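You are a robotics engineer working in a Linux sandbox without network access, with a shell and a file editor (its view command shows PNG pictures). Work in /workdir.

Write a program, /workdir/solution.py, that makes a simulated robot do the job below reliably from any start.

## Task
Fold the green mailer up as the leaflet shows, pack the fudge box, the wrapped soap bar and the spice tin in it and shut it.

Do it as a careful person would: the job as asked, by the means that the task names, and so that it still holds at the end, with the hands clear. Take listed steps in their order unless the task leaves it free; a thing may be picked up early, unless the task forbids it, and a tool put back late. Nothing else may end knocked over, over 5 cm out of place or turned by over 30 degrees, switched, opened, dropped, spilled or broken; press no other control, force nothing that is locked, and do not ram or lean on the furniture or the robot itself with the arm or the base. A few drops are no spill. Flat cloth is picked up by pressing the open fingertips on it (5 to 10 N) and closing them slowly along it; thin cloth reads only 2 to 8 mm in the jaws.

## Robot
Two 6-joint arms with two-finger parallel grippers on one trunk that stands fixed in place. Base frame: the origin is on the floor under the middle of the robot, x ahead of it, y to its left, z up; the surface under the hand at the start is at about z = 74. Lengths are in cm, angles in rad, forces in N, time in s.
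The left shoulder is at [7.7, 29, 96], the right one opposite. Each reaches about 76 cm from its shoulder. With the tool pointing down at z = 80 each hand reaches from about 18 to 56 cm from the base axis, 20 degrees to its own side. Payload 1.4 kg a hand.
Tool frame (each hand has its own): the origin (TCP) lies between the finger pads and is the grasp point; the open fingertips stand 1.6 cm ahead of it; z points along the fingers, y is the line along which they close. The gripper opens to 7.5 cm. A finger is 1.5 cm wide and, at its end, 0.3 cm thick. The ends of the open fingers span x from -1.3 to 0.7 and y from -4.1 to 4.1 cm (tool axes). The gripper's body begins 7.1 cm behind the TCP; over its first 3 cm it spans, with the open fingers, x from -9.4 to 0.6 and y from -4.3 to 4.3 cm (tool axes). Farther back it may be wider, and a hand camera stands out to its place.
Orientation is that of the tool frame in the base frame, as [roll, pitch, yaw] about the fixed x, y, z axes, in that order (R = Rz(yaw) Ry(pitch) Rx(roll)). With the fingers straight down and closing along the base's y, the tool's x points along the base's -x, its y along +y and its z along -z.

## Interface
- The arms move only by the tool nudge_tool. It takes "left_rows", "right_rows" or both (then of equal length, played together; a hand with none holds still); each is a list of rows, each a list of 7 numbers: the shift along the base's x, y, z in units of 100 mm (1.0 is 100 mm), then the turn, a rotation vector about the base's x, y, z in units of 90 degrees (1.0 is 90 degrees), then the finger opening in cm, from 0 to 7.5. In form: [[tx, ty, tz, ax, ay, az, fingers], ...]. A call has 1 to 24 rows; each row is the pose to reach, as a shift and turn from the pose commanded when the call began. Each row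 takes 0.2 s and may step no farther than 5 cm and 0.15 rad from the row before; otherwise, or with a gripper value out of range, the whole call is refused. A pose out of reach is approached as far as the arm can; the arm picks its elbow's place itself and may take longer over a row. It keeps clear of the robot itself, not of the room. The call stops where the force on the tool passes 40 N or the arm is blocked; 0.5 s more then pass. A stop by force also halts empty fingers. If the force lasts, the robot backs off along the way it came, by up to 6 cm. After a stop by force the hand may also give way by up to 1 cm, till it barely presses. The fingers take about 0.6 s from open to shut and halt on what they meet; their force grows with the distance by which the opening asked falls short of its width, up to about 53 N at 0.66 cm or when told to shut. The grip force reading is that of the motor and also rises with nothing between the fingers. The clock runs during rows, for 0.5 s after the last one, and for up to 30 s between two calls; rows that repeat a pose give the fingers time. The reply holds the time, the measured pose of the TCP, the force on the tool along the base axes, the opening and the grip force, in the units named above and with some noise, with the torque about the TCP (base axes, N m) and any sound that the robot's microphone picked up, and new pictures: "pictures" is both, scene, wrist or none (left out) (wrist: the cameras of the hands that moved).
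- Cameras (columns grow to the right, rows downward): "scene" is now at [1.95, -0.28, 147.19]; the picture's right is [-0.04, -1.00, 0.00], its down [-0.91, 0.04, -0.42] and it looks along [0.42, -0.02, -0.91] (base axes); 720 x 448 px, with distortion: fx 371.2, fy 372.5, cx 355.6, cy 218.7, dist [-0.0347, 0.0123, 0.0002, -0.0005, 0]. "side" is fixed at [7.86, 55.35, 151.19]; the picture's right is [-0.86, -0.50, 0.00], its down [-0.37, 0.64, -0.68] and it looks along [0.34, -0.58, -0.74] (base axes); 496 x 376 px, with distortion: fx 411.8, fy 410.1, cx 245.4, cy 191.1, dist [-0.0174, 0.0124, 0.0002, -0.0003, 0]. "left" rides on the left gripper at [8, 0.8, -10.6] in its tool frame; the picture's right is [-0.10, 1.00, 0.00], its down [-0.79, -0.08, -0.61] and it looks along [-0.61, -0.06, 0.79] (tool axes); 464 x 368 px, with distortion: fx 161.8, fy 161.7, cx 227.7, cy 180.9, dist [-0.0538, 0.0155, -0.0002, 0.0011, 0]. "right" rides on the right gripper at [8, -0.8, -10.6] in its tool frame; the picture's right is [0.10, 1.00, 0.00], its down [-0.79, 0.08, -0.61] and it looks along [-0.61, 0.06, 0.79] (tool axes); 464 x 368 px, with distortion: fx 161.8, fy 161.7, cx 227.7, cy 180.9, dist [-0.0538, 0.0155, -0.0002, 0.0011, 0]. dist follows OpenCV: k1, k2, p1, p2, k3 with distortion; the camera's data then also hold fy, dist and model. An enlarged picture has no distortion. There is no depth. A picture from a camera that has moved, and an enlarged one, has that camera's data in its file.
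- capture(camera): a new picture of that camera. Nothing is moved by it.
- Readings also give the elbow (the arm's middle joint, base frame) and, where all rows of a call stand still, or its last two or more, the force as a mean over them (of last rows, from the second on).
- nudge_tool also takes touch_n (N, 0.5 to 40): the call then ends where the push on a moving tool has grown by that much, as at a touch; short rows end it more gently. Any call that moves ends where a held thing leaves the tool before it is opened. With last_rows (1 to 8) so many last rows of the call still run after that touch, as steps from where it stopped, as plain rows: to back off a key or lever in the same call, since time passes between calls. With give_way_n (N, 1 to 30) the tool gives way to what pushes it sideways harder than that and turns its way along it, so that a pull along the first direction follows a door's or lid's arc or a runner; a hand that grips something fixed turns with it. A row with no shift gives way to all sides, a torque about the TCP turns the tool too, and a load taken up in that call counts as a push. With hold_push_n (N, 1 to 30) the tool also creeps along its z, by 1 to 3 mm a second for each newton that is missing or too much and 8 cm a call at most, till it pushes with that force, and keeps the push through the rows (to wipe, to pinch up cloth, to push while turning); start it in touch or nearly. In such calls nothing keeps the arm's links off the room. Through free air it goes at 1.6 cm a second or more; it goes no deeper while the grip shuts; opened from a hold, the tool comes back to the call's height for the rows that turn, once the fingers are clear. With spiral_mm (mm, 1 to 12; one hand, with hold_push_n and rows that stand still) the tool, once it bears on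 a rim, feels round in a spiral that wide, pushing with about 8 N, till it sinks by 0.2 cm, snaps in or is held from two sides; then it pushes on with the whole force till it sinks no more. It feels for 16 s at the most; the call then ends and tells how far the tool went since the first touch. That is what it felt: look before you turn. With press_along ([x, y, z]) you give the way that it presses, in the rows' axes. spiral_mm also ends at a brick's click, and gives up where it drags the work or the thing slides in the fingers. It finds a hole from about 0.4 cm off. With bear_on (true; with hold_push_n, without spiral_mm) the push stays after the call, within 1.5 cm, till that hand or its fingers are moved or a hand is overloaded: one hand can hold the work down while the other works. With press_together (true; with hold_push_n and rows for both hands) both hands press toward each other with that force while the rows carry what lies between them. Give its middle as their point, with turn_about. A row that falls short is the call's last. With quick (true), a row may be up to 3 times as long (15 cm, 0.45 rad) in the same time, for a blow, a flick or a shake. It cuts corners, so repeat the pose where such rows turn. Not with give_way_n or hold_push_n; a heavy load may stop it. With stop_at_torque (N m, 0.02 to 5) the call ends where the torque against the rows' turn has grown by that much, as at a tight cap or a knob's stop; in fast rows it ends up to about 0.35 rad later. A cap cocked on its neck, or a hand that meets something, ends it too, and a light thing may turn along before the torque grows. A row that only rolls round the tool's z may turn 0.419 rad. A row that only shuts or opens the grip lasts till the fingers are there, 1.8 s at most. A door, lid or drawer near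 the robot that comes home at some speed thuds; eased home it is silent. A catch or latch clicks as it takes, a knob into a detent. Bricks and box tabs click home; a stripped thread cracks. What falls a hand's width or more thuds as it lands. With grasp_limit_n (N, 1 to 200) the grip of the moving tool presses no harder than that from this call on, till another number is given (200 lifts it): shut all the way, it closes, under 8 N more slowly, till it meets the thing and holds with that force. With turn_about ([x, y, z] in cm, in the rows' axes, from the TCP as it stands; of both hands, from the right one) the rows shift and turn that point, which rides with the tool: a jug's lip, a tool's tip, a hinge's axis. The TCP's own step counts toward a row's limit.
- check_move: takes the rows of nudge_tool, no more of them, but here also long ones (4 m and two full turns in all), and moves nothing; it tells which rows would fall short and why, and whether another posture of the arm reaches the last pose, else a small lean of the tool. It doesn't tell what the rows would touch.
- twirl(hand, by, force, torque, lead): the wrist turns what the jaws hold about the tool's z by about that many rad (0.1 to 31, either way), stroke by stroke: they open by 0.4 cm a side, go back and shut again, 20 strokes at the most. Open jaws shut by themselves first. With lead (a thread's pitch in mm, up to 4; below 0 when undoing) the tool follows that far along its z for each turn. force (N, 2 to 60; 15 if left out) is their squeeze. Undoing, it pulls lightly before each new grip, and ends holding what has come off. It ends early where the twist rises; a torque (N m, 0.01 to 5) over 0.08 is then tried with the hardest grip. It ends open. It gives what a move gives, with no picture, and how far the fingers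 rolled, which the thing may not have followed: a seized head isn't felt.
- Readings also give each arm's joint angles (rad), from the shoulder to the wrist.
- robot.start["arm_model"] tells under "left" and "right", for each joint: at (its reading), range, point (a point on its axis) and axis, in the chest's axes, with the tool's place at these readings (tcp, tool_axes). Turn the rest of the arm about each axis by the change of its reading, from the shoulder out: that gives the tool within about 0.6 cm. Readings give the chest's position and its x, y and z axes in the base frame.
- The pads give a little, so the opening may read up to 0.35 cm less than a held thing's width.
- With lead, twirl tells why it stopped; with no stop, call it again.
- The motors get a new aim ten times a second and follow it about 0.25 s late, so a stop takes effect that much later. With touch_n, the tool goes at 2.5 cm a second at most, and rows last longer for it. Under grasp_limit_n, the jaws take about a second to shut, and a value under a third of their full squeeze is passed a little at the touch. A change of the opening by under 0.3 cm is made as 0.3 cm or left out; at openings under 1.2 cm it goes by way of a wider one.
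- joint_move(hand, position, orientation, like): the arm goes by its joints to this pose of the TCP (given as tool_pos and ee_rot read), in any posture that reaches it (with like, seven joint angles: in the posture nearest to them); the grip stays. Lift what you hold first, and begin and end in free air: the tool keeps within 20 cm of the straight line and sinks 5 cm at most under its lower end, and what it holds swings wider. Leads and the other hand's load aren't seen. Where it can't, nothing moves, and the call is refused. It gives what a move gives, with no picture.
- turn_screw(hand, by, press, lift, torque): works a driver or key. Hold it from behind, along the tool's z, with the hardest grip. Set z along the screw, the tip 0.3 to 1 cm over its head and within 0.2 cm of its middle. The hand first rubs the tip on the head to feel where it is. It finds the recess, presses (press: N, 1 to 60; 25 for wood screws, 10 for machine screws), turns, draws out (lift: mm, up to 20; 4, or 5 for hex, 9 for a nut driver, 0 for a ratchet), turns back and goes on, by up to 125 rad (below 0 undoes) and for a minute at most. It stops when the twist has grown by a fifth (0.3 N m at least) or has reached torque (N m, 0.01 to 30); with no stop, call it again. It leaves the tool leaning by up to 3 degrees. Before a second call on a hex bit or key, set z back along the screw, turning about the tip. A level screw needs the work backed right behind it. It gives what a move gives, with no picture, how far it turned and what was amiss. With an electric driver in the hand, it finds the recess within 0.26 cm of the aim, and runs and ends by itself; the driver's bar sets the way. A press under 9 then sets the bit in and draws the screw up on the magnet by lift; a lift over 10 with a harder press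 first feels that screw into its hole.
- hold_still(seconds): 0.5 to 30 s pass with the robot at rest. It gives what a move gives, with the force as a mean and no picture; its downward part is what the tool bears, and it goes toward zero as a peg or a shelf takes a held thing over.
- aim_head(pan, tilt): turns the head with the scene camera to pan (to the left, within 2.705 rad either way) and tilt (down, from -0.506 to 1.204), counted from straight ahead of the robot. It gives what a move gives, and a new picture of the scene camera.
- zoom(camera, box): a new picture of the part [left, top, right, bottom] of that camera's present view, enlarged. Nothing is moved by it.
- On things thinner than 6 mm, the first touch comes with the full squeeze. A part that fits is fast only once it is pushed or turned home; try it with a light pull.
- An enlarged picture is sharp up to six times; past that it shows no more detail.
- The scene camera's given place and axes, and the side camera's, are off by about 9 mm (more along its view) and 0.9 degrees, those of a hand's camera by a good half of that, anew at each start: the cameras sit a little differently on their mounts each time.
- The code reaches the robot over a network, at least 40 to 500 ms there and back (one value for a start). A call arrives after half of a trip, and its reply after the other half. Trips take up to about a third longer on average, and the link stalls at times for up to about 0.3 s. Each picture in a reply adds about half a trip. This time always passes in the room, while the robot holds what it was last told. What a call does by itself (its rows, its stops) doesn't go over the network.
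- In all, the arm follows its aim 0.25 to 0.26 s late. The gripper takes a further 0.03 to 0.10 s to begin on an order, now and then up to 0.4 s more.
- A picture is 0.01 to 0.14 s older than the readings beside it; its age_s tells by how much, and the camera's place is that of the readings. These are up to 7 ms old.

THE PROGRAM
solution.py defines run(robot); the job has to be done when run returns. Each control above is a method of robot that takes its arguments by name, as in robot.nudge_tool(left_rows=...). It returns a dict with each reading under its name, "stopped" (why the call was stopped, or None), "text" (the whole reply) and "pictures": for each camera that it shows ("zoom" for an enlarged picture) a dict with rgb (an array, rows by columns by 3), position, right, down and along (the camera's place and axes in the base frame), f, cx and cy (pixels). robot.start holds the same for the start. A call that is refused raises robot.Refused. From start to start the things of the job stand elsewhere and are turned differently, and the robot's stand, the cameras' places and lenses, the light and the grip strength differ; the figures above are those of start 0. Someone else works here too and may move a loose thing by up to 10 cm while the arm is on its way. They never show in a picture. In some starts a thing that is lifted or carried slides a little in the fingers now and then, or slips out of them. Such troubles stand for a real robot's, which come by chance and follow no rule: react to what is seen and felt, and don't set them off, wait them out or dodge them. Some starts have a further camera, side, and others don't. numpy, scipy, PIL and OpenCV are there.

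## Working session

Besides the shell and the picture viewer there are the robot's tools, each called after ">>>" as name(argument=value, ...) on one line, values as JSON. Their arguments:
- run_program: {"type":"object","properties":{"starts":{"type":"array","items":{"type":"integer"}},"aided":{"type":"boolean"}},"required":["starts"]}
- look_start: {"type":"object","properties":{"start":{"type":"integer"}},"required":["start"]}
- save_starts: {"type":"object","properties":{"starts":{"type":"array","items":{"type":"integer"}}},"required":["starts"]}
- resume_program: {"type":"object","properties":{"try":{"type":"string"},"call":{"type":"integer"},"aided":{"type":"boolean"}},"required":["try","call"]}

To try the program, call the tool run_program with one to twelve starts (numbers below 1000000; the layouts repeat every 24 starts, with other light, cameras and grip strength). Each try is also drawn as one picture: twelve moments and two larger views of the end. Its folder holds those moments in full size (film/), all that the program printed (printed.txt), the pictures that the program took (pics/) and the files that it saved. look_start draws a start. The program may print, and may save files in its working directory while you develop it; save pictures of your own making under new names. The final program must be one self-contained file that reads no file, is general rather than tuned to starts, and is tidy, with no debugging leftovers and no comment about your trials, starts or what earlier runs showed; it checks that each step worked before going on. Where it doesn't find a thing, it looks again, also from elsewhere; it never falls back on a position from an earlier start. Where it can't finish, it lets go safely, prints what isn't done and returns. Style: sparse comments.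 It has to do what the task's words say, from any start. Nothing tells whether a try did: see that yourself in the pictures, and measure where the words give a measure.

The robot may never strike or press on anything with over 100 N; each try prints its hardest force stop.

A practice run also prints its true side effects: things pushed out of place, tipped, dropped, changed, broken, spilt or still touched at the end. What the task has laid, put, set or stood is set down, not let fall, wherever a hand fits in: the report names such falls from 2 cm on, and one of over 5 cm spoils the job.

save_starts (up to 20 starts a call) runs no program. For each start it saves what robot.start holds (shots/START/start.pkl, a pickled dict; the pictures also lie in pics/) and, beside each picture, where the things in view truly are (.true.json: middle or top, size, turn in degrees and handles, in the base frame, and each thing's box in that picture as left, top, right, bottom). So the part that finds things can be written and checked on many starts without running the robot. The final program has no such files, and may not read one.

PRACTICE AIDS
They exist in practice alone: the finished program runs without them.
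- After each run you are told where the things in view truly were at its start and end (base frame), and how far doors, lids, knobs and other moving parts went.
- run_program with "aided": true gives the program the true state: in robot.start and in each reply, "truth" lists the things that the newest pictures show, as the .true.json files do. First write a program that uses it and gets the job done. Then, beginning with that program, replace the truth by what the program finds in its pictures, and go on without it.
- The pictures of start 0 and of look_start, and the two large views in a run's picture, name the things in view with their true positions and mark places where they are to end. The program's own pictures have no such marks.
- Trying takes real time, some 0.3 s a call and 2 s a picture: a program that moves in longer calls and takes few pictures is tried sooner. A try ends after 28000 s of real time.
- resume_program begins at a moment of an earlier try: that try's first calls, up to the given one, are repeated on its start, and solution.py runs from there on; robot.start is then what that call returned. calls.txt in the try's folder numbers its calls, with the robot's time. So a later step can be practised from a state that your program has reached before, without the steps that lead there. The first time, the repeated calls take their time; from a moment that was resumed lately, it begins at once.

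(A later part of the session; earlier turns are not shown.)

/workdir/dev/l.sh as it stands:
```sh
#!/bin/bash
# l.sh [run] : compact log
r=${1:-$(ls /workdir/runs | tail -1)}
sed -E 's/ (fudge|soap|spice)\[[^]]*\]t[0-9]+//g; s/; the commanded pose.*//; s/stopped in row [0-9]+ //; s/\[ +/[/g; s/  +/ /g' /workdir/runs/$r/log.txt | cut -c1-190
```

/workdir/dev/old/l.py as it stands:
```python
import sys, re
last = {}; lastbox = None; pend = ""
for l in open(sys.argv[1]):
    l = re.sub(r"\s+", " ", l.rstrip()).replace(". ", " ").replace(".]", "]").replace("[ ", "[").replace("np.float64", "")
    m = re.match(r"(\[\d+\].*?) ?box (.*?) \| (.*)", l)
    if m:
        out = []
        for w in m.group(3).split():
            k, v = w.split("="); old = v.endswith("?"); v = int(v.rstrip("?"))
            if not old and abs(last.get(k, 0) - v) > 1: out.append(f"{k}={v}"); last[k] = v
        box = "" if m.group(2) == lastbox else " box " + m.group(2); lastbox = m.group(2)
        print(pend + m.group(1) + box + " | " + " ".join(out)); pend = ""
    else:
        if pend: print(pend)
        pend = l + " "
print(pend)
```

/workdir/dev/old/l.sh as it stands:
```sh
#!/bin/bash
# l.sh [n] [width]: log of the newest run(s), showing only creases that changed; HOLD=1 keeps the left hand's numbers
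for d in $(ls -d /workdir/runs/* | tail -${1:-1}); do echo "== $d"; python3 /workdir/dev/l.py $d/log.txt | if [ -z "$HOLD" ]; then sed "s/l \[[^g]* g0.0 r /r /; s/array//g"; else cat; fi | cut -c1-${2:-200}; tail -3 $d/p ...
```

View /tmp/m.png

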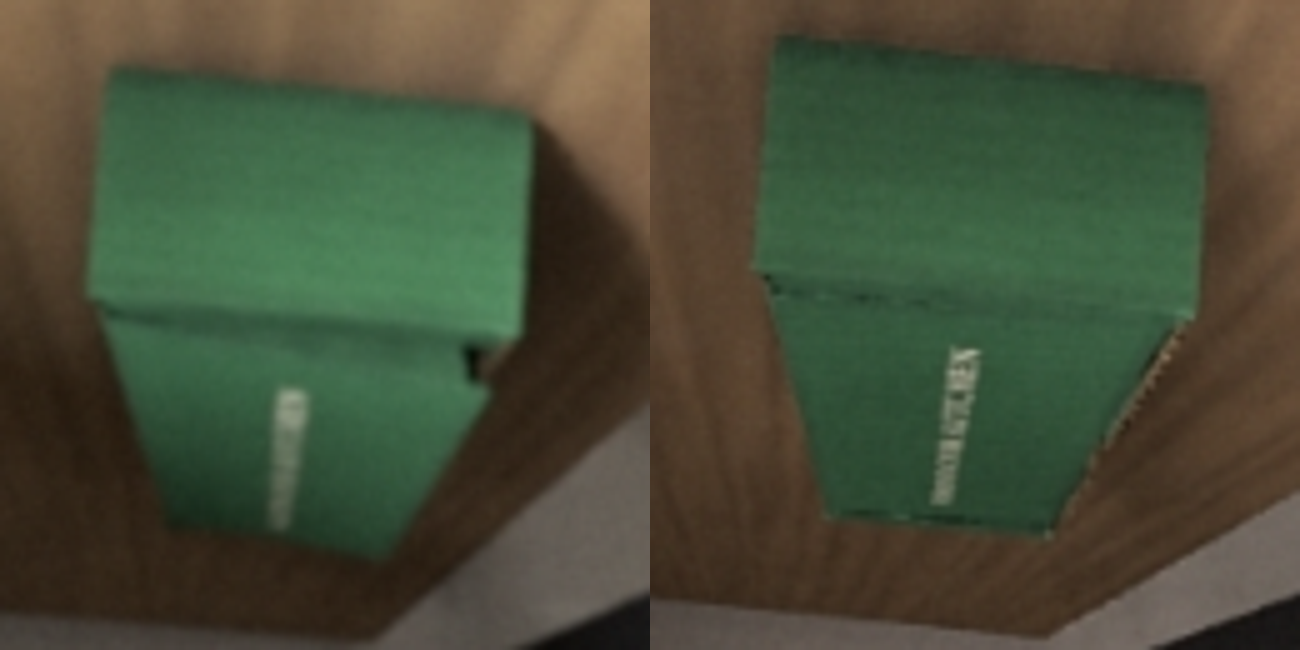

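```bash
cd /workdir; dev/l.sh 126_start458 | awk '/== 2 /,/== 3 /' | cut -c1-220; dev/l.sh 126_start458 | grep -B14 -A6 "PRINT roll_side" | cut -c1-220;  dev/l.sh 126_start474 | grep -B14 -A8 "PRINT roll_side" | cut -c1-220
```

```text
== 2 start_creases () call 70 t 102
 [71] l[21.9 -0. 6. ] d[-0.3 0. 0.4] g7.5 r[21.7 0.1 5.9] d[-0.1 -0.1 0.5] g7.5 | 
 [72] l[18.1 -0.4 2.5] d[-0. 0.4 0.4] g7.5 r[18.1 0.2 2.9] d[0. -0.2 -0.1] g7.5 | 
 [73] l[17.6 -0.1 1.6] d[-0.1 0.1 0.2] g0.2 r[17.4 0.6 2.1] d[0.1 -0.6 -0.3] g0.2 | box(38.9,5.2,1) LT=5 LI=51 RT=6 RI=52
 [75] l[14.2 -7.4 1.5] d[-0. -0.8 -0. ] g0.2 r[21.4 -7.7 2. ] d[0.1 -0.8 -0.5] g0.2 | box(31.1,1.5,-1) base=5 LO=-5 LI=45 RO=-5 RI=44
 [76] l[14.3 -7.8 1.5] d[-0.2 -0.4 -0. ] g2.4 r[21.6 -8.3 2. ] d[-0.1 -0.2 -0.5] g2.4 | box(30.6,1.5,-0) base=0 LT=2 LI=41 RT=3 RI=36
 [77] l[14.1 -8.9 1.7] d[0. 0.8 0.2] g2.4 r[21.5 -9.4 1.7] d[0.1 0.9 0.2] g2.4 | 
 [78] l[14.1 -8.4 1.8] d[0. 0.2 0.1] g0.2 r[21.6 -8.7 1.7] d[-0.1 0.2 0.2] g0.2 | box(30.7,1.0,-0) RI=41
 [80] l[14.2 -6. 1.5] d[-0.1 0.4 0.3] g0.2 r[21.6 -6.5 1.7] d[-0. 0.6 0.1] g0.2 | box(33.0,1.1,-0) back=13
 [81] l[17.9 0.5 1.4] d[-0.1 0.3 0.4] g2.5 r[17.8 0.4 1.8] d[0. 0.4 0. ] g2.5 | base=14 RI=36
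 [82] l[23.6 0.4 7.2] d[-0. -0.4 0.1] g3.9 r[23.6 0.1 7.3] d[-0. -0.1 0.1] g3.9 | 
LOOK[84] (33.2,1.2,-0) s0.90 base=14 back=14 LT=19 LI=22 RT=19 RI=16
== 2 start_creases () call 84 t 138
 [85] l[21.6 0. 6.4] d[0. -0. 0.] g7.5 r[21.8 -0.4 6.2] d[-0.2 0.4 0.2] g7.5 | 
 [86] l[18.3 -0.3 2.8] d[-0.2 0.3 0.1] g7.5 r[18.1 -0.3 2.7] d[-0. 0.3 0.2] g7.5 |
 [87] l[17.4 -0.1 1.6] d[0.1 0.1 0.2] g0.2 r[17.3 -0.2 1.6] d[0.2 0.2 0.2] g0.2 | base=2 LO=0 LT=5 LI=52 RO=1 RT=7 RI=50
 [89] l[17.4 -2.1 1.8] d[0.2 -0.5 -0.3] g0.2 r[17.7 -2.4 1.9] d[0.3 -0. -0.4] g0.2 | box(30.9,1.1,-0) base=6 front=13 LO=-3 LI=42 RO=-2 RT=4 RI=40
 [90] l[17.6 -2.3 1.9] d[0. -0.2 -0.4] g2.4 r[17.9 -2.4 1.9] d[0.1 -0. -0.4] g2.4 | base=13 LT=2 RI=36
 [91] l[17.5 -3.2 1.8] d[0.2 0.7 0.1] g2.4 r[18. -3.3 1.7] d[-0. 0.9 0.2] g2.4 | 
 [92] l[17.5 -2.7 2. ] d[0.2 0.2 -0.1] g0.2 r[18.1 -2.6 1.8] d[-0.1 0.2 0.1] g0.2 | box(31.0,0.8,1) base=2 RI=39
 [94] l[17.6 -1. 1.5] d[0.1 1. 0.3] g0.2 r[18. -0.9 1.6] d[-0. 1. 0.2] g0.2 | box(32.7,0.8,1)
 [95] l[17.9 0.5 1.4] d[-0. 0.3 0.4] g2.5 r[17.9 0.3 1.6] d[-0. 0.5 0.2] g2.5 | box(33.2,0.8,1) base=14 RI=36
 [96] l[23.6 0.2 7.4] d[-0.1 -0.2 -0. ] g3.9 r[23.7 0.1 7.3] d[-0.1 -0.1 0.1] g4.0 | 
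LOOK[98] (33.3,0.9,1) s0.89 base=14 front=12 back=15 LT=19 LI=23 RT=20 RI=18
== 3 raise_back () call 98 t 176
 [374] l[9.9 3.3 2.4] d[-0.2 0.1 -0.2] g1.6 F24 | LT=71 LI=109
 >>[375] (left hand): the held thing left the tool
 [376] l[9.8 3.1 2. ] d[-0.1 0.3 0.2] g1.6 F26 | 
 [377] l[9.4 3.2 2.2] d[0.2 0.2 -0. ] g2.2 F24 | 
 [378] l[9.1 3.5 3. ] d[0.3 -0. -0.1] g2.2 | LT=60 LI=104
 [379] l[9.4 3.4 2.9] d[-0. 0. -0.1] g1.3 | LI=115
LOOK[380] (41.5,2.5,-3) s0.93 left right front=88 back=88
 [381] l[9.6 3.3 2.8] d[0.1 0.2 0.1] g1.4 | box(41.9,2.6,-4) LI=119
 [382] l[9.6 3.3 2.8] d[0.2 0.1 0. ] g1.4 | 
 [383] l[9.6 3.4 2.9] d[0.2 0.1 -0. ] g1.4 | 
 [384] l[9.6 3.4 2.6] d[0.2 0.1 -0.3] g1.5 F31 | 
 [385] l[9.6 3.1 2.1] d[0.2 0.3 0.2] g1.5 F34 | 
 >>[386] (left hand): the force on the tool passed its limit at 41 N (the readings are from after the stop)
 [386] l[8.9 3.8 2.9] d[-0. 0. 0.] g1.2 | box(42.3,1.9,-4)
PRINT roll_side was stopped: (left hand): the force on the tool passed its limit at 41 N (the readings are from after the stop)
 [387] l[9. 3.6 2.9] d[-0.1 0.1 0. ] g3.2 | box(42.1,2.2,-3) LT=55 LI=110
 [388] l[9. -3.5 6.3] d[-0.8 0.6 0.9] g3.3 | box(41.4,2.5,-0) LO=82 LT=43 LI=85
 [389] l[9.8 2.9 10.5] d[-0.8 0.8 1.4] g3.3 | LO=51 LT=40 LI=75 LBE=87
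 [390] r[8.6 2.5 2.1] d[0.9 0.5 0.2] g2.9 | RT=91
 [391] r[9.1 -4.1 6.6] d[0.4 0.8 0.6] g2.9 | 
 [392] r[8.9 2.2 10.5] d[0.5 0.9 0.7] g2.9 | 
 [372] l[9.2 3.5 2.6] d[0.2 -0.1 0.2] g2.1 | 
 [373] l[9.1 3.5 2.6] d[0.1 -0. 0. ] g2.1 r[9.6 3.1 2.1] d[0.1 -0.5 -0.2] g0.9 | 
 [374] l[9. 3.5 2.6] d[0.2 0. 0.1] g2.9 r[9.2 3.3 2.2] d[0.4 -0.7 -0.3] g3.0 | box(41.5,-5.4,2)
LOOK[375] (41.5,-5.5,1) s0.94 left right front=89 back=89
 [376] l[9.6 3.3 2.6] d[-0. 0.1 0.3] g2.9 r[9.2 3.7 2.5] d[0.4 -0.2 0.3] g3.0 | box(42.1,-5.4,2)
 [377] l[9.7 3.4 2.7] d[-0.1 0. 0.2] g2.9 r[9.7 3.1 2.5] d[-0.1 0.3 0.4] g3.0 | 
 [378] l[9.7 3.5 2.8] d[-0.2 -0. 0.1] g2.9 r[9.6 3. 2.5] d[-0.1 0.4 0.4] g3.0 | 
 [379] l[10.1 3.3 2.1] d[-0.5 0.1 0.1] g3.0 F28 r[10.2 2.8 1.8] d[-0.6 0.7 0.4] g3.1 F31 | LT=94 LI=86
 [380] l[10.5 3.2 1.6] d[-0.9 0.3 0.5] g3.0 F29 r[10.2 2.8 1.8] d[-0.6 0.6 0.4] g3.1 F32 | 
 [381] l[10.6 3.1 1.6] d[-1. 0.4 0.6] g3.0 F32 r[10.2 2.8 1.8] d[-0.7 0.6 0.4] g3.1 F34 | 
 [382] l[10.6 3.1 1.6] d[-1. 0.4 0.6] g3.0 F32 r[10.2 2.8 1.8] d[-0.6 0.6 0.3] g3.1 F32 | 
 [383] l[10.2 3. 1.5] d[-0.8 0.4 0.7] g2.9 F27 r[9.9 2.9 2.1] d[-0.4 0.6 0. ] g3.0 F26 | 
 >>[384] (left hand): the arm was blocked (hand on something outside)
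 [384] l[10.2 3.5 2.5] d[-0. 0. 0.] g3.0 r[10.1 3.1 2.5] d[0. 0. 0.] g3.0 | 
PRINT roll_side was stopped: (left hand): the arm was blocked (hand on something outside)
 [385] l[9.9 3.6 2.6] d[0.3 -0.1 -0.1] g5.0 | 
 [386] l[9.6 -3.9 5.4] d[-0.4 0.8 1.5] g5.0 | box(40.5,-5.1,10)
 [387] l[10.7 2.6 9.9] d[-0.5 0.9 1.6] g5.0 | 
 [388] r[9.4 3.4 2.5] d[0.3 -0.1 0. ] g5.0 | 
 [389] r[9.3 -3.9 5.9] d[-0.4 0.5 1. ] g5.0 | box(40.0,-5.2,7)
 [390] r[9.7 2.7 10.4] d[-0. 0.5 1.1] g5.0 | 
LOOK[395] (40.0,-5.3,7) s0.74 left right front=89 back=89
 filling 0
```

```bash
cd /workdir; sed -n 296,504p src/f_job.py
```

```text
            tried = {h + " outer": 50, h + " top": 35, h + " inner": 70, "front": 75, "back": 70}
            self.achieve(f"the {h} wing is in the way", lambda m: m[h + " wing"] < 6 or not self.m.latched,
                         self.push_wing_back, h, expected={h + " wing": -4})
            self.achieve(f"the {h} inner wall isn't rolled in", lambda m: h in m.latched,
                         self.roll_side, h, expected=tried)

    def raise_inner_walls(self):
        """Squeezes the blank between its ends and leads the ends upward, so that the inner walls fold."""
        self.bring(ROOM_FLAT, max(30, self.edge + 8), 41, (-10, -5, 0, 5, 10))
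        m = self.m
        start = {h: m.roll(h) if m.roll(h) > 9 else 0 for h in HANDS}
        u, z = dict.fromkeys(HANDS, 22.5), {h: -0.7 if start[h] else 0 for h in HANDS}

        def edge(h, fold, gap, push, lift):
            return at_side_edge(m, h, max(fold, start[h]), u[h] + gap, z[h], push, lift * (fold >= start[h]))

        def tips(axis):
            return {h: m.local(arm.point(finger(7.5, -SIDE[h])), h)[axis] for h, arm in self.body.arm.items() if not start[h]}

        self.go({h: edge(h, 0, 1.6, 0, 0).raised(4) for h in HANDS})
        self.both(edge, [(0, 1.6, 0, 0), (0, 1.6, 0, -6)], 1, 1)
        z.update(tips(2))
        if max(z.values()) > 1:
            raise Stopped("a finger came down on something")
        self.both(edge, [(0, 1.6, 0, -1), (0, 0, 2, -1.5), (0, 0, 6, -2), (0, 0, 11, -4)], 1)
        u.update(tips(0))
        if sum(u.values()) < 41:
            raise Stopped("a finger slid over the blank's end")
        self.both(edge, [(fold, 0, push, min(1.2, fold / 10)) for fold, push in
                         ((8, 11), (18, 11), (30, 10), (42, 9), (55, 8), (70, 7), (85, 6))] + [(85, 0, 0, 0)], 1.5)
        self.both(lambda h, tip, tilt: m.goal(h, tip, lean(tilt), FRONT, 7.5, at=finger(7.5, -1)),
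                  [((17.5, 0, 8), 5), ((23, 0, 8), 20)], 1.5)

    def start_creases(self):
        """Holds the blank by its inner walls and bends its front wall and then its back wall against the table."""
        m, edge = self.m, self.edge
        end = self.best_place(ROOM_CREASED, max(31.5, edge + 4.5), max(33.5, edge + 6.5))

        def held(h, x, pitch, lift, slope, front, grip=0, depth=4.2):
            goal = round_inner_wall(end.at(x, end.y).pitched(pitch, lift), h, depth, grip, slope, front)
            return goal.pushing(-Y * SIDE[h] * ramp(pitch, [-40, -10], [6, 0]))

        self.go({h: round_inner_wall(m, h, -2, 7.5, 50, -12) for h in HANDS})
        self.both(lambda h, *args: round_inner_wall(m, h, *args), [(3, 7.5, 58, -12)], 2)
        self.both(lambda h, *args: round_inner_wall(m, h, *args), [(4.2, grip, 58, -12) for grip in (7.5, 4, 0)], 0.7, 2)
        if min(arm.width for arm in self.body.arm.values()) < 0.08:
            raise Stopped("an inner wall isn't in the fingers")
        first, nose, tail = max(31, edge + 13), max(41, edge + 16), max(30, edge + 8)
        self.both(held, [(ramp(pitch, [0, 58], [first, nose]), -pitch, ramp(pitch, [0, 25, 58], [0.3, -1.3, -1]), 50, -12)
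                         for pitch in (0, 12, 25, 42, 58)] + [((nose + tail) / 2, -30, 1, 50, -12), (tail, 0, 0, 42, -12)], 1.5)
        self.body.fingers(dict.fromkeys(HANDS, 2.4), 2)
        front = ramp(tail, [31, 37], [12, 24])
        self.both(held, [(tail, 0, 0.4, 42, -12, 2.4), (tail, 0, 0.4, 42, front, 2.4)], 1.5)
        self.body.fingers(dict.fromkeys(HANDS, 0), 2)
        self.both(held, [(tail - pitch / 25, pitch, ramp(pitch, [0, 25], [0, -0.8]), 65, front) for pitch in (0, 15, 33, 52)]
                  + [(tail, 25, 1, 60, front), (end.x + 0.8, 0, 0.3, 42, front)], 1.5)
        self.m = end
        self.body.fingers(dict.fromkeys(HANDS, 2.5), 2)
        self.both(held, [(end.x, 0, 0, 42, front, 3.5, 2), (end.x, 0, 0, 45, front, 4, -4)], 2)

    def fold_front(self):
        self.bring(ROOM_RAISED, max(36.5, self.edge + 15), max(39, self.edge + 17.5))
        self.hold("left", (4, 1.4), slant(18, 0), FRONT, 23)
        m, h = self.m, "right"

        def pressing(fold, force):
            return at_front_wall(m, h, fold, 0).pushing(m.R @ vec(0, 0.3, -1) * force)

        near = at_front_wall(m, h, m["front"], 0, 1.8).slack()
        self.go({h: near.raised(7)})
        self.one(h, [near.raised(1.5)], 2.5, 1)
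        self.one(h, [near, at_front_wall(m, h, m["front"], 0, -0.6).slack()], 0.5)
        self.sweep(h, lambda *args: at_front_wall(m, h, *args), m["front"], ((27, 38), (50, 62), (72, 85), (100, 115), (130, 142)), 1)
        self.one(h, [pressing(142, 10), pressing(148, 19), pressing(154, 25)], 1, 5)
        clear = at_front_wall(m, h, 80, 0, 1.5)
        self.one(h, [pressing(145, 8)] + [at_front_wall(m, h, fold, 0) for fold in (120, 100, 80)] + [clear, clear.raised(8)], 2)
        self.m = m.folded({"front": 82})

    def freer_hand(self):
        return min(HANDS, key=lambda h: self.awkwardness(h, [under_lid(self.m, h, 20, 0, 13, 16.5)])[0] + SIDE[h])

    def raise_back(self):
        self.bring(ROOM_CREASED, max(31.5, self.edge + 4.5), max(33.5, self.edge + 6.5))
        h = self.freer_hand()
        self.hold(OTHER[h], (5.5, -2.5), slant(5, 3), OUTWARD, 22)
        m, start = self.m, self.m["back"]

        def under(fold, gain=0):
            return under_lid(m, h, fold, gain, 13, ramp(fold, [20, 60], [9, 6.5]))

        beside, clear = under_lid(m, h, start, 0, 13, 16.5, 0.3), under_lid(m, h, 48, 0, 13, 18)
        self.go({h: beside.raised(5)})
        self.one(h, [beside, under(start)], 1.8)
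        self.sweep(h, under, start, ((35, 50), (65, 80), (92, 102)))
        self.one(h, [under(85), under(65), under(48), clear, clear.raised(5)], 2.5)
        self.m = m.folded({"back": 50})

    def fold_back(self):
        self.bring(ROOM_WALLED, max(33, self.edge + 5.5), max(35, self.edge + 7))
        h = self.freer_hand()
        self.hold(OTHER[h], (15.6, -1), slant(32, 0), FRONT, 22)
        m, start = self.m, self.m["back"] + 5

        def under(fold, gain=0):
            return under_lid(m, h, fold, gain, ramp(fold, [60, 80, 110, 135], [11, 13, 13, 9.5]), ramp(fold, [20, 70, 120], [10.5, 7, 3]))

        self.go({h: under_lid(m, h, start, 0, 11, 17, 1)})
        self.sweep(h, under, start, ((75, 90), (105, 120, 135)))
        self.one(h, [on_back_wall(m, h, *args) for args in ((138, 7, 2), (139, 4.9, 3))], 1, 1)
        self.one(h, [on_back_wall(m, h, *args) for args in ((145, 5.2, 18), (150, 5.2, 24))], 1, 6)
        self.one(h, [on_back_wall(m, h, 140, 4.8, 4), on_back_wall(m, h, 132, 8, 0), under(115), under(95), under(80),
                     under_lid(m, h, 80, 0, 11, 17)], 2)
        self.m = m.folded({"back": 82})

    def hold_inside(self, h):
        self.bring(ROOM_WALLED, max(37.5, self.edge + 11), max(40.5, self.edge + 13))
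        self.hold(h, (6.5, 0.3), *tilted(0, 31), 20)

    def hold_side(self, h):
        self.go({h: astride_side(self.m, h, 9, 3.5)})
        self.one(h, [astride_side(self.m, h, 0.5, 3.5)], 1.5)
        self.body.settle(h)
        self.one(h, [astride_side(self.m, h, *args) for args in ((0, 1.5), (0, 0, 5))], 1.5, 3)
        self.look()

    def leave_sides(self, *hands):
        self.body.move({h: [self.body.arm[h].here] for h in hands}, 1, 1)
        self.body.fingers(dict.fromkeys(hands, 3))
        self.body.move({h: [astride_side(self.m, h, back, 3) for back in (0.7, 9)] for h in hands}, 1.5)

    def fold_ears(self, h):
        self.hold_inside(OTHER[h])
        for wall in ("back", "front"):
            m, ear = self.m, f"{h} {wall} ear"
            if m[ear] < 70:
                self.approach({h: at_ear(m, h, wall, m[ear], 0, 1.5)}, 4 if wall == "back" else 7)
                self.sweep(h, lambda *args: at_ear(m, h, wall, *args), m[ear], ((20, 45, 70), (90, 115, 135), (150, 160)))
                back = [at_ear(m, h, wall, fold, 0) for fold in (150, 125, 100, 78)]
                self.one(h, back + [back[-1].backed(8)], 2)
                self.m = m.folded({ear: 82})
                self.park(h)
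                self.look({ear: 82})

    def push_wing_back(self, h):
        self.hold_side(OTHER[h])
        m = self.m
        way = [m.goal(h, (12.8, v, 12.5), slant(25, 55), FRONT, 0, push * Y) for v, push in ((1, 0), (4.5, 0), (9, 3))]
        self.approach({h: way[0]}, 3)
        self.one(h, way[1:] + way[:1], 1.5)
        self.park(h)
        self.leave_sides(OTHER[h])

    def lift_side(self, h):
        self.hold_inside(OTHER[h])
        m, start = self.m, max(self.m[h + " outer"], 0)
        slope = max(48, start + m.roll(h) + 4)

        def side(fold, least, *args):
            return lifting_side(m, h, max(fold, start), max(least, slope - 48 + min(least, 48)), *args)

        self.go({h: side(0, 44, 9, 5)})
        self.one(h, [side(0, 46, 5, 4.5), side(0, 48, 2.8, 1.5), side(0, 48, 2.8, 0)], 1.5, 3)
        self.one(h, [side(*args, 2.8, 0, 2) for args in ((10, 50), (30, 60), (50, 70), (70, 82), (92, 92))], 1.5)
        self.one(h, [side(70, 82, 2.8, 0), side(50, 75, 2.8, 0), side(50, 75, 2.8, 4), side(50, 75, 8, 4.5)], 2)
        self.m = m.folded({h + " outer": 43})

    def roll_side(self, h):
        other, first = OTHER[h], not self.m.latched
        self.hold_inside(other) if first else self.hold_side(other)
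        m = self.m
        raising = ((20.5, 4, 55, 4.5), (13.6, 4, 55, 4.5, 1.5), (12, 4.6, 42, 4.5, 1.5, 1), (10.6, 4.6, 28, 4.5, 1.5, 2))
        rolling = ((10.3, 3.8, 10, 4.5, 1, 4), (10.1, 3, 3, 3.8, 0, 4), (10.1, 2.4, 0, 2.5, 0, 3), (10.2, 2.4, 0, 1.5, 0, 2))
        self.go({h: rolling_side(m, h, 23, 7, 45, 4.5)})
        self.one(h, [rolling_side(m, h, *raising[0])], 2.5)
        self.one(h, [rolling_side(m, h, *args) for args in raising[1:] + ((10.5, 4.6, 25, 4.5, 0.5, 2),)], 1)
        self.m = m.folded({h + " outer": 88, h + " top": 15, h + " inner": 80})
        if first:
            self.release()
            self.stand_wall(other, "front")
            self.free_wall(other, "front")
            self.stand_wall(other, "back")
            self.m = self.m.folded({"front": 88, "back": 91})
        else:
            self.body.settle(other)
        m = self.recentred()
        for args in rolling:
            self.one(h, [rolling_side(m, h, *args)], 1, 1)
        self.m = m.folded({h + " outer": 90, h + " top": 60, h + " inner": 115})
        if first:
            self.free_wall(other, "back")
            self.park(other)
        self.seat(h)
        if h in self.body.clicked:
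            return self.press_home(*([h] if first else HANDS))
        if first:
            self.hold(other, (6.5, 0.3), *tilted(0, 31), 20)
        self.one(h, [rolling_side(m, h, *args[:4]) for args in (raising + rolling)[::-1]] + [rolling_side(m, h, 25, 7, 45, 4.5)], 1.5)
        self.m = m.folded({h + " top": 35, h + " inner": 70})
        self.park(h)
        self.release() if first else self.leave_sides(other)

    def stand_wall(self, h, wall):
        """Stands a long wall upright by its ear, so that the other ears lie low enough for the inner wall to pass."""
        m, fold = self.m, np.clip(self.m[wall], 55, 88)
        self.approach({h: round_ear(m, h, wall, fold, 4, u=9.9).backed(2)}, 6)
        self.one(h, [round_ear(m, h, wall, fold, 4, u=9.9)], 1.5)
        self.one(h, [round_ear(m, h, wall, fold, grip) for grip in (2, 0)], 1, 4, grasp_limit_n=15)
        self.one(h, [round_ear(m, h, wall, (fold + 92) / 2, 0, 6), round_ear(m, h, wall, 92, 0, 11 if wall == "front" else 16)], 1, 2)
```

```bash
cd /workdir; grep -n "class Arm" -A125 src/a_motion.py; grep -n "def from_top" -A5 src/e_poses.py; grep -n "def on_outside" -A6 src/e_poses.py; grep -n "^def finger" -A4 src/*.py; cat dev/mk.sh; ls dev
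```

```text
182:class Arm:
183-    """Turns wanted poses into commands that allow for the joints' friction and softness."""
184-    FRICTION = vec(0.005, 0.017, 0.014, 0.018, 0.018, 0.015)
185-    STIFFNESS = vec(80, 80, 80, 10, 10, 10) * 100
186-
187-    def __init__(self, hand, start):
188-        self.hand, self.contact = hand, TIP
189-        self.nominal = self.kin = Kinematics(start["arm_model"][hand], np.array(start["chest position"]))
190-        self.read(start)
191-        self.rebase()
192-        self.grip = 7.5
193-
194-    def read(self, reply):
195-        h = self.hand
196-        self.reading = np.array(reply[h + "_tool_pos"], float), Rotation.from_euler("xyz", reply[h + "_ee_rot"]).as_matrix()
197-        self.joints, self.width = np.array(reply[h + "_joint angles"], float), reply[h + "_grip_width"]
198-        self.strain = norm(reply[h + "_wrist_force"])
199-        self.q = self.nominal.solve(*self.reading, self.joints[Kinematics.JOINTS])[0]
200-
201-    def rebase(self):
202-        self.sent, self.want, self.lead, self.force = self.reading, self.q, np.zeros(6), np.zeros(3)
203-        self.adrift = True
204-
205-    def point(self, at=TIP):
206-        p, R = self.kin.pose(self.q)
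207-        return p + R @ at
208-
209-    @property
210-    def here(self):
211-        return Goal(*self.kin.pose(self.q), self.grip)
212-
213-    @property
214-    def shortfall(self):
215-        p, R = self.kin.pose(self.want)
216-        return p + R @ TIP - self.point()
217-
218-    @property
219-    def exerted(self):
220-        """The force that the fingertips exert, judged by how far they fall short."""
221-        levers = self.kin.jacobian(self.q, TIP)[0]
222-        return self.force + np.linalg.solve(levers.T / self.STIFFNESS @ levers, self.shortfall)
223-
224-    def path(self, goal, speed):
225-        """Joint angles and forces, row by row, from the last command to the goal."""
226-        q, (p, R) = self.want, self.kin.pose(self.want)
227-        if goal.q is not None:
228-            probe = self.kin.pose(np.linspace(q, goal.q, 7))[0]
229-            n = int(max(norm(np.diff(probe, axis=0), axis=1).sum() / speed, np.abs(goal.q - q).max() / 0.1)) + 1
230-            qs = np.linspace(q, goal.q, n + 1)
231-        else:
232-            turn = rotvec(goal.R @ R.T)
233-            n = int(max(norm(goal.p - p) / speed, norm(turn) / 0.08, norm(goal.force - self.force) / 4)) + 1
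234-            qs = [q]
235-            for s in np.arange(1, n + 1) / n:
236-                qs.append(self.kin.solve(p + (goal.p - p) * s, turned(turn * s) @ R, qs[-1])[0])
237-        return np.c_[qs, np.linspace(self.force, goal.force, n + 1)]
238-
239-    def command(self, q, force, grip):
240-        self.lead = np.clip(self.lead + (q - self.want) * 4, np.minimum(-self.FRICTION, self.lead),
241-                            np.maximum(self.FRICTION, self.lead))
242-        self.want, self.force, self.grip = q, force, grip
243-        aim = q + self.lead + self.kin.jacobian(q, self.contact)[0] @ force / self.STIFFNESS
244-        p, R = self.nominal.pose(np.clip(aim, self.kin.low + 0.01, self.kin.high - 0.01))
245-        x, _, z = p + R @ CAMERA
246-        return p + X * max(0, ramp(z, [94, 100], [ramp(abs(R[0, 1]), [0.7, 0.95], [19, 20.5]), 10]) - x), R, grip
247-
248-    def correction(self):
249-        error = self.want - self.q
250-        held, way = self.nominal.solve(*self.sent, self.q)[0] - self.q, np.sign(error)
251-        self.lead = np.where(np.abs(error) > 0.002, way * np.clip(held * way, 0.85 * self.FRICTION, 0.05), held - error)
252-        return self.command(self.want, self.force, self.grip)
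253-
254-
255-class Body:
256-    def __init__(self, robot):
257-        self.robot, self.clicked, self.caught = robot, set(), []
258-        self.arm = {h: Arm(h, robot.start) for h in HANDS}
259-
260-    def move(self, ways, speed=2.5, rest=0, **options):
261-        """Runs each hand through its goals; the hands reach their n-th goals together."""
262-        rows = {h: [] for h in ways}
263-        for i in range(max(map(len, ways.values()))):
264-            goals = {h: way[min(i, len(way) - 1)] for h, way in ways.items()}
265-            paths = {h: self.arm[h].path(goal, speed) for h, goal in goals.items()}
266-            n = max(map(len, paths.values())) - 1
267-            for h, path in paths.items():
268-                arm, grip = self.arm[h], goals[h].grip
269-                grips = np.linspace(arm.grip, arm.grip if grip is None else grip, n + 1)
270-                states = np.array([ramp(np.linspace(0, len(path) - 1, n + 1), range(len(path)), c) for c in path.T]).T
271-                rows[h] += [arm.command(state[:6], state[6:], g) for state, g in zip(states[1:], grips[1:])]
272-        self.play({h: seq + seq[-1:] * rest for h, seq in rows.items()}, **options)
273-
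274-    def settle(self, *hands):
275-        for _ in range(2):
276-            off = [h for h in hands if norm(self.arm[h].shortfall) > 0.15]
277-            self.play({h: [self.arm[h].correction()] * 2 for h in off})
278-
279-    def anchor(self, h):
280-        """A stop leaves the commanded pose only roughly known; a move by joints sets it outright."""
281-        arm, (p, R) = self.arm[h], self.arm[h].sent
282-        try:
283-            arm.read(self.robot.joint_move(hand=h, position=p.tolist(), like=arm.joints.tolist(),
284-                                           orientation=Rotation.from_matrix(R).as_euler("xyz").tolist()))
285-            arm.adrift = False
286-        except self.robot.Refused:
287-            pass
288-
289-    def fingers(self, grips, rest=3, **options):
290-        for h, grip in grips.items():
291-            self.arm[h].grip = grip
292-        self.play({h: [self.arm[h].sent + (grip,)] * rest for h, grip in grips.items()}, **options)
293-
294-    def play(self, rows, carrying=False, **options):
295-        """Plays rows of commanded poses. Unless the hand is carrying, card that leaves the fingers is no loss."""
296-        movers, missed = set(rows), 0
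297-        while any(rows.values()):
298-            rows, args = self.shortened(rows), dict(options)
299-            for h, seq in rows.items():
300-                p0, R0 = self.arm[h].sent
301-                args[h + "_rows"] = [[*map(float, (p - p0) / 10), *map(float, rotvec(R @ R0.T) / (np.pi / 2)), float(grip)]
302-                                     for p, R, grip in seq[:24]]
303-            reply = self.robot.nudge_tool(**args)
304-            if "click" in reply["text"] and len(movers) == 1:
305-                self.clicked |= movers
306-            lost = not carrying and re.search(r"stopped in row (\d+).*left the tool", reply["text"])
307-            short = re.findall(r"(\w+) hand out of reach.*?row (\d+).*?short by ([\d.]+) cm and ([\d.]+) rad", reply["text"])
159:def from_top(tilt, out):
160-    return panel_axes(-panel_axes(Z, FRONT, tilt)[0], -OUTWARD, out)[0], OUTWARD
161-
162-
163-def at_flap(m, h, lid, fold, tilt, grip, s, force, at):
164-    return m.goal(h, on_outside(lid, LID_LENGTH, fold - lid, s), *from_top(tilt, 10), grip, force, at)
153:def on_outside(lid, r, flap=0, s=0):
154-    """A point on the outside of the lid, or of its flap."""
155-    along, inner = panel_axes(Z, FRONT, lid + flap)
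156-    return LID_HINGE + OUTWARD * 1.5 + panel_axes(Z, FRONT, lid)[0] * r + along * s - inner * 0.15
157-
158-
159-def from_top(tilt, out):
src/e_poses.py:23:def finger(grip, which):
src/e_poses.py-24-    return vec(0, which * grip / 2, 1.6)
src/e_poses.py-25-
src/e_poses.py-26-
src/e_poses.py-27-def panel_axes(flat, inner, fold):
#!/bin/bash
# mk.sh "python settings": builds the dev solution.py;  mk.sh final: builds the clean one
cd /workdir
if [ "$1" = final ]; then cat src/*.py > solution.py; else
( cat src/*.py; echo "MOCK, USE_TRUTH, GOODS_TRUTH, SPY_ZOOMS, RESUME, LAST = False, False, False, True, None, 99"; echo "$1"; cat dev/harness.py $2 ) > solution.py; fi
python3 -m py_compile solution.py
c1.py
c2.py
c3.py
c4.py
core.py
devtools.py
ed.py
harness.py
ik1.py
l.sh
mk.sh
mock.py
mont.py
o_drop.py
o_fault.py
old
plan.py
rect.py
steps1.py
t.sh
t1.py
t10.py
t6.py
t7.py
t8.py
t9.py
te.py
ted.py
tg.py
tr.py
ts.py
tw.py
tw2.py
tw3.py
views.py
x1.py
x2.py
x3.py
```

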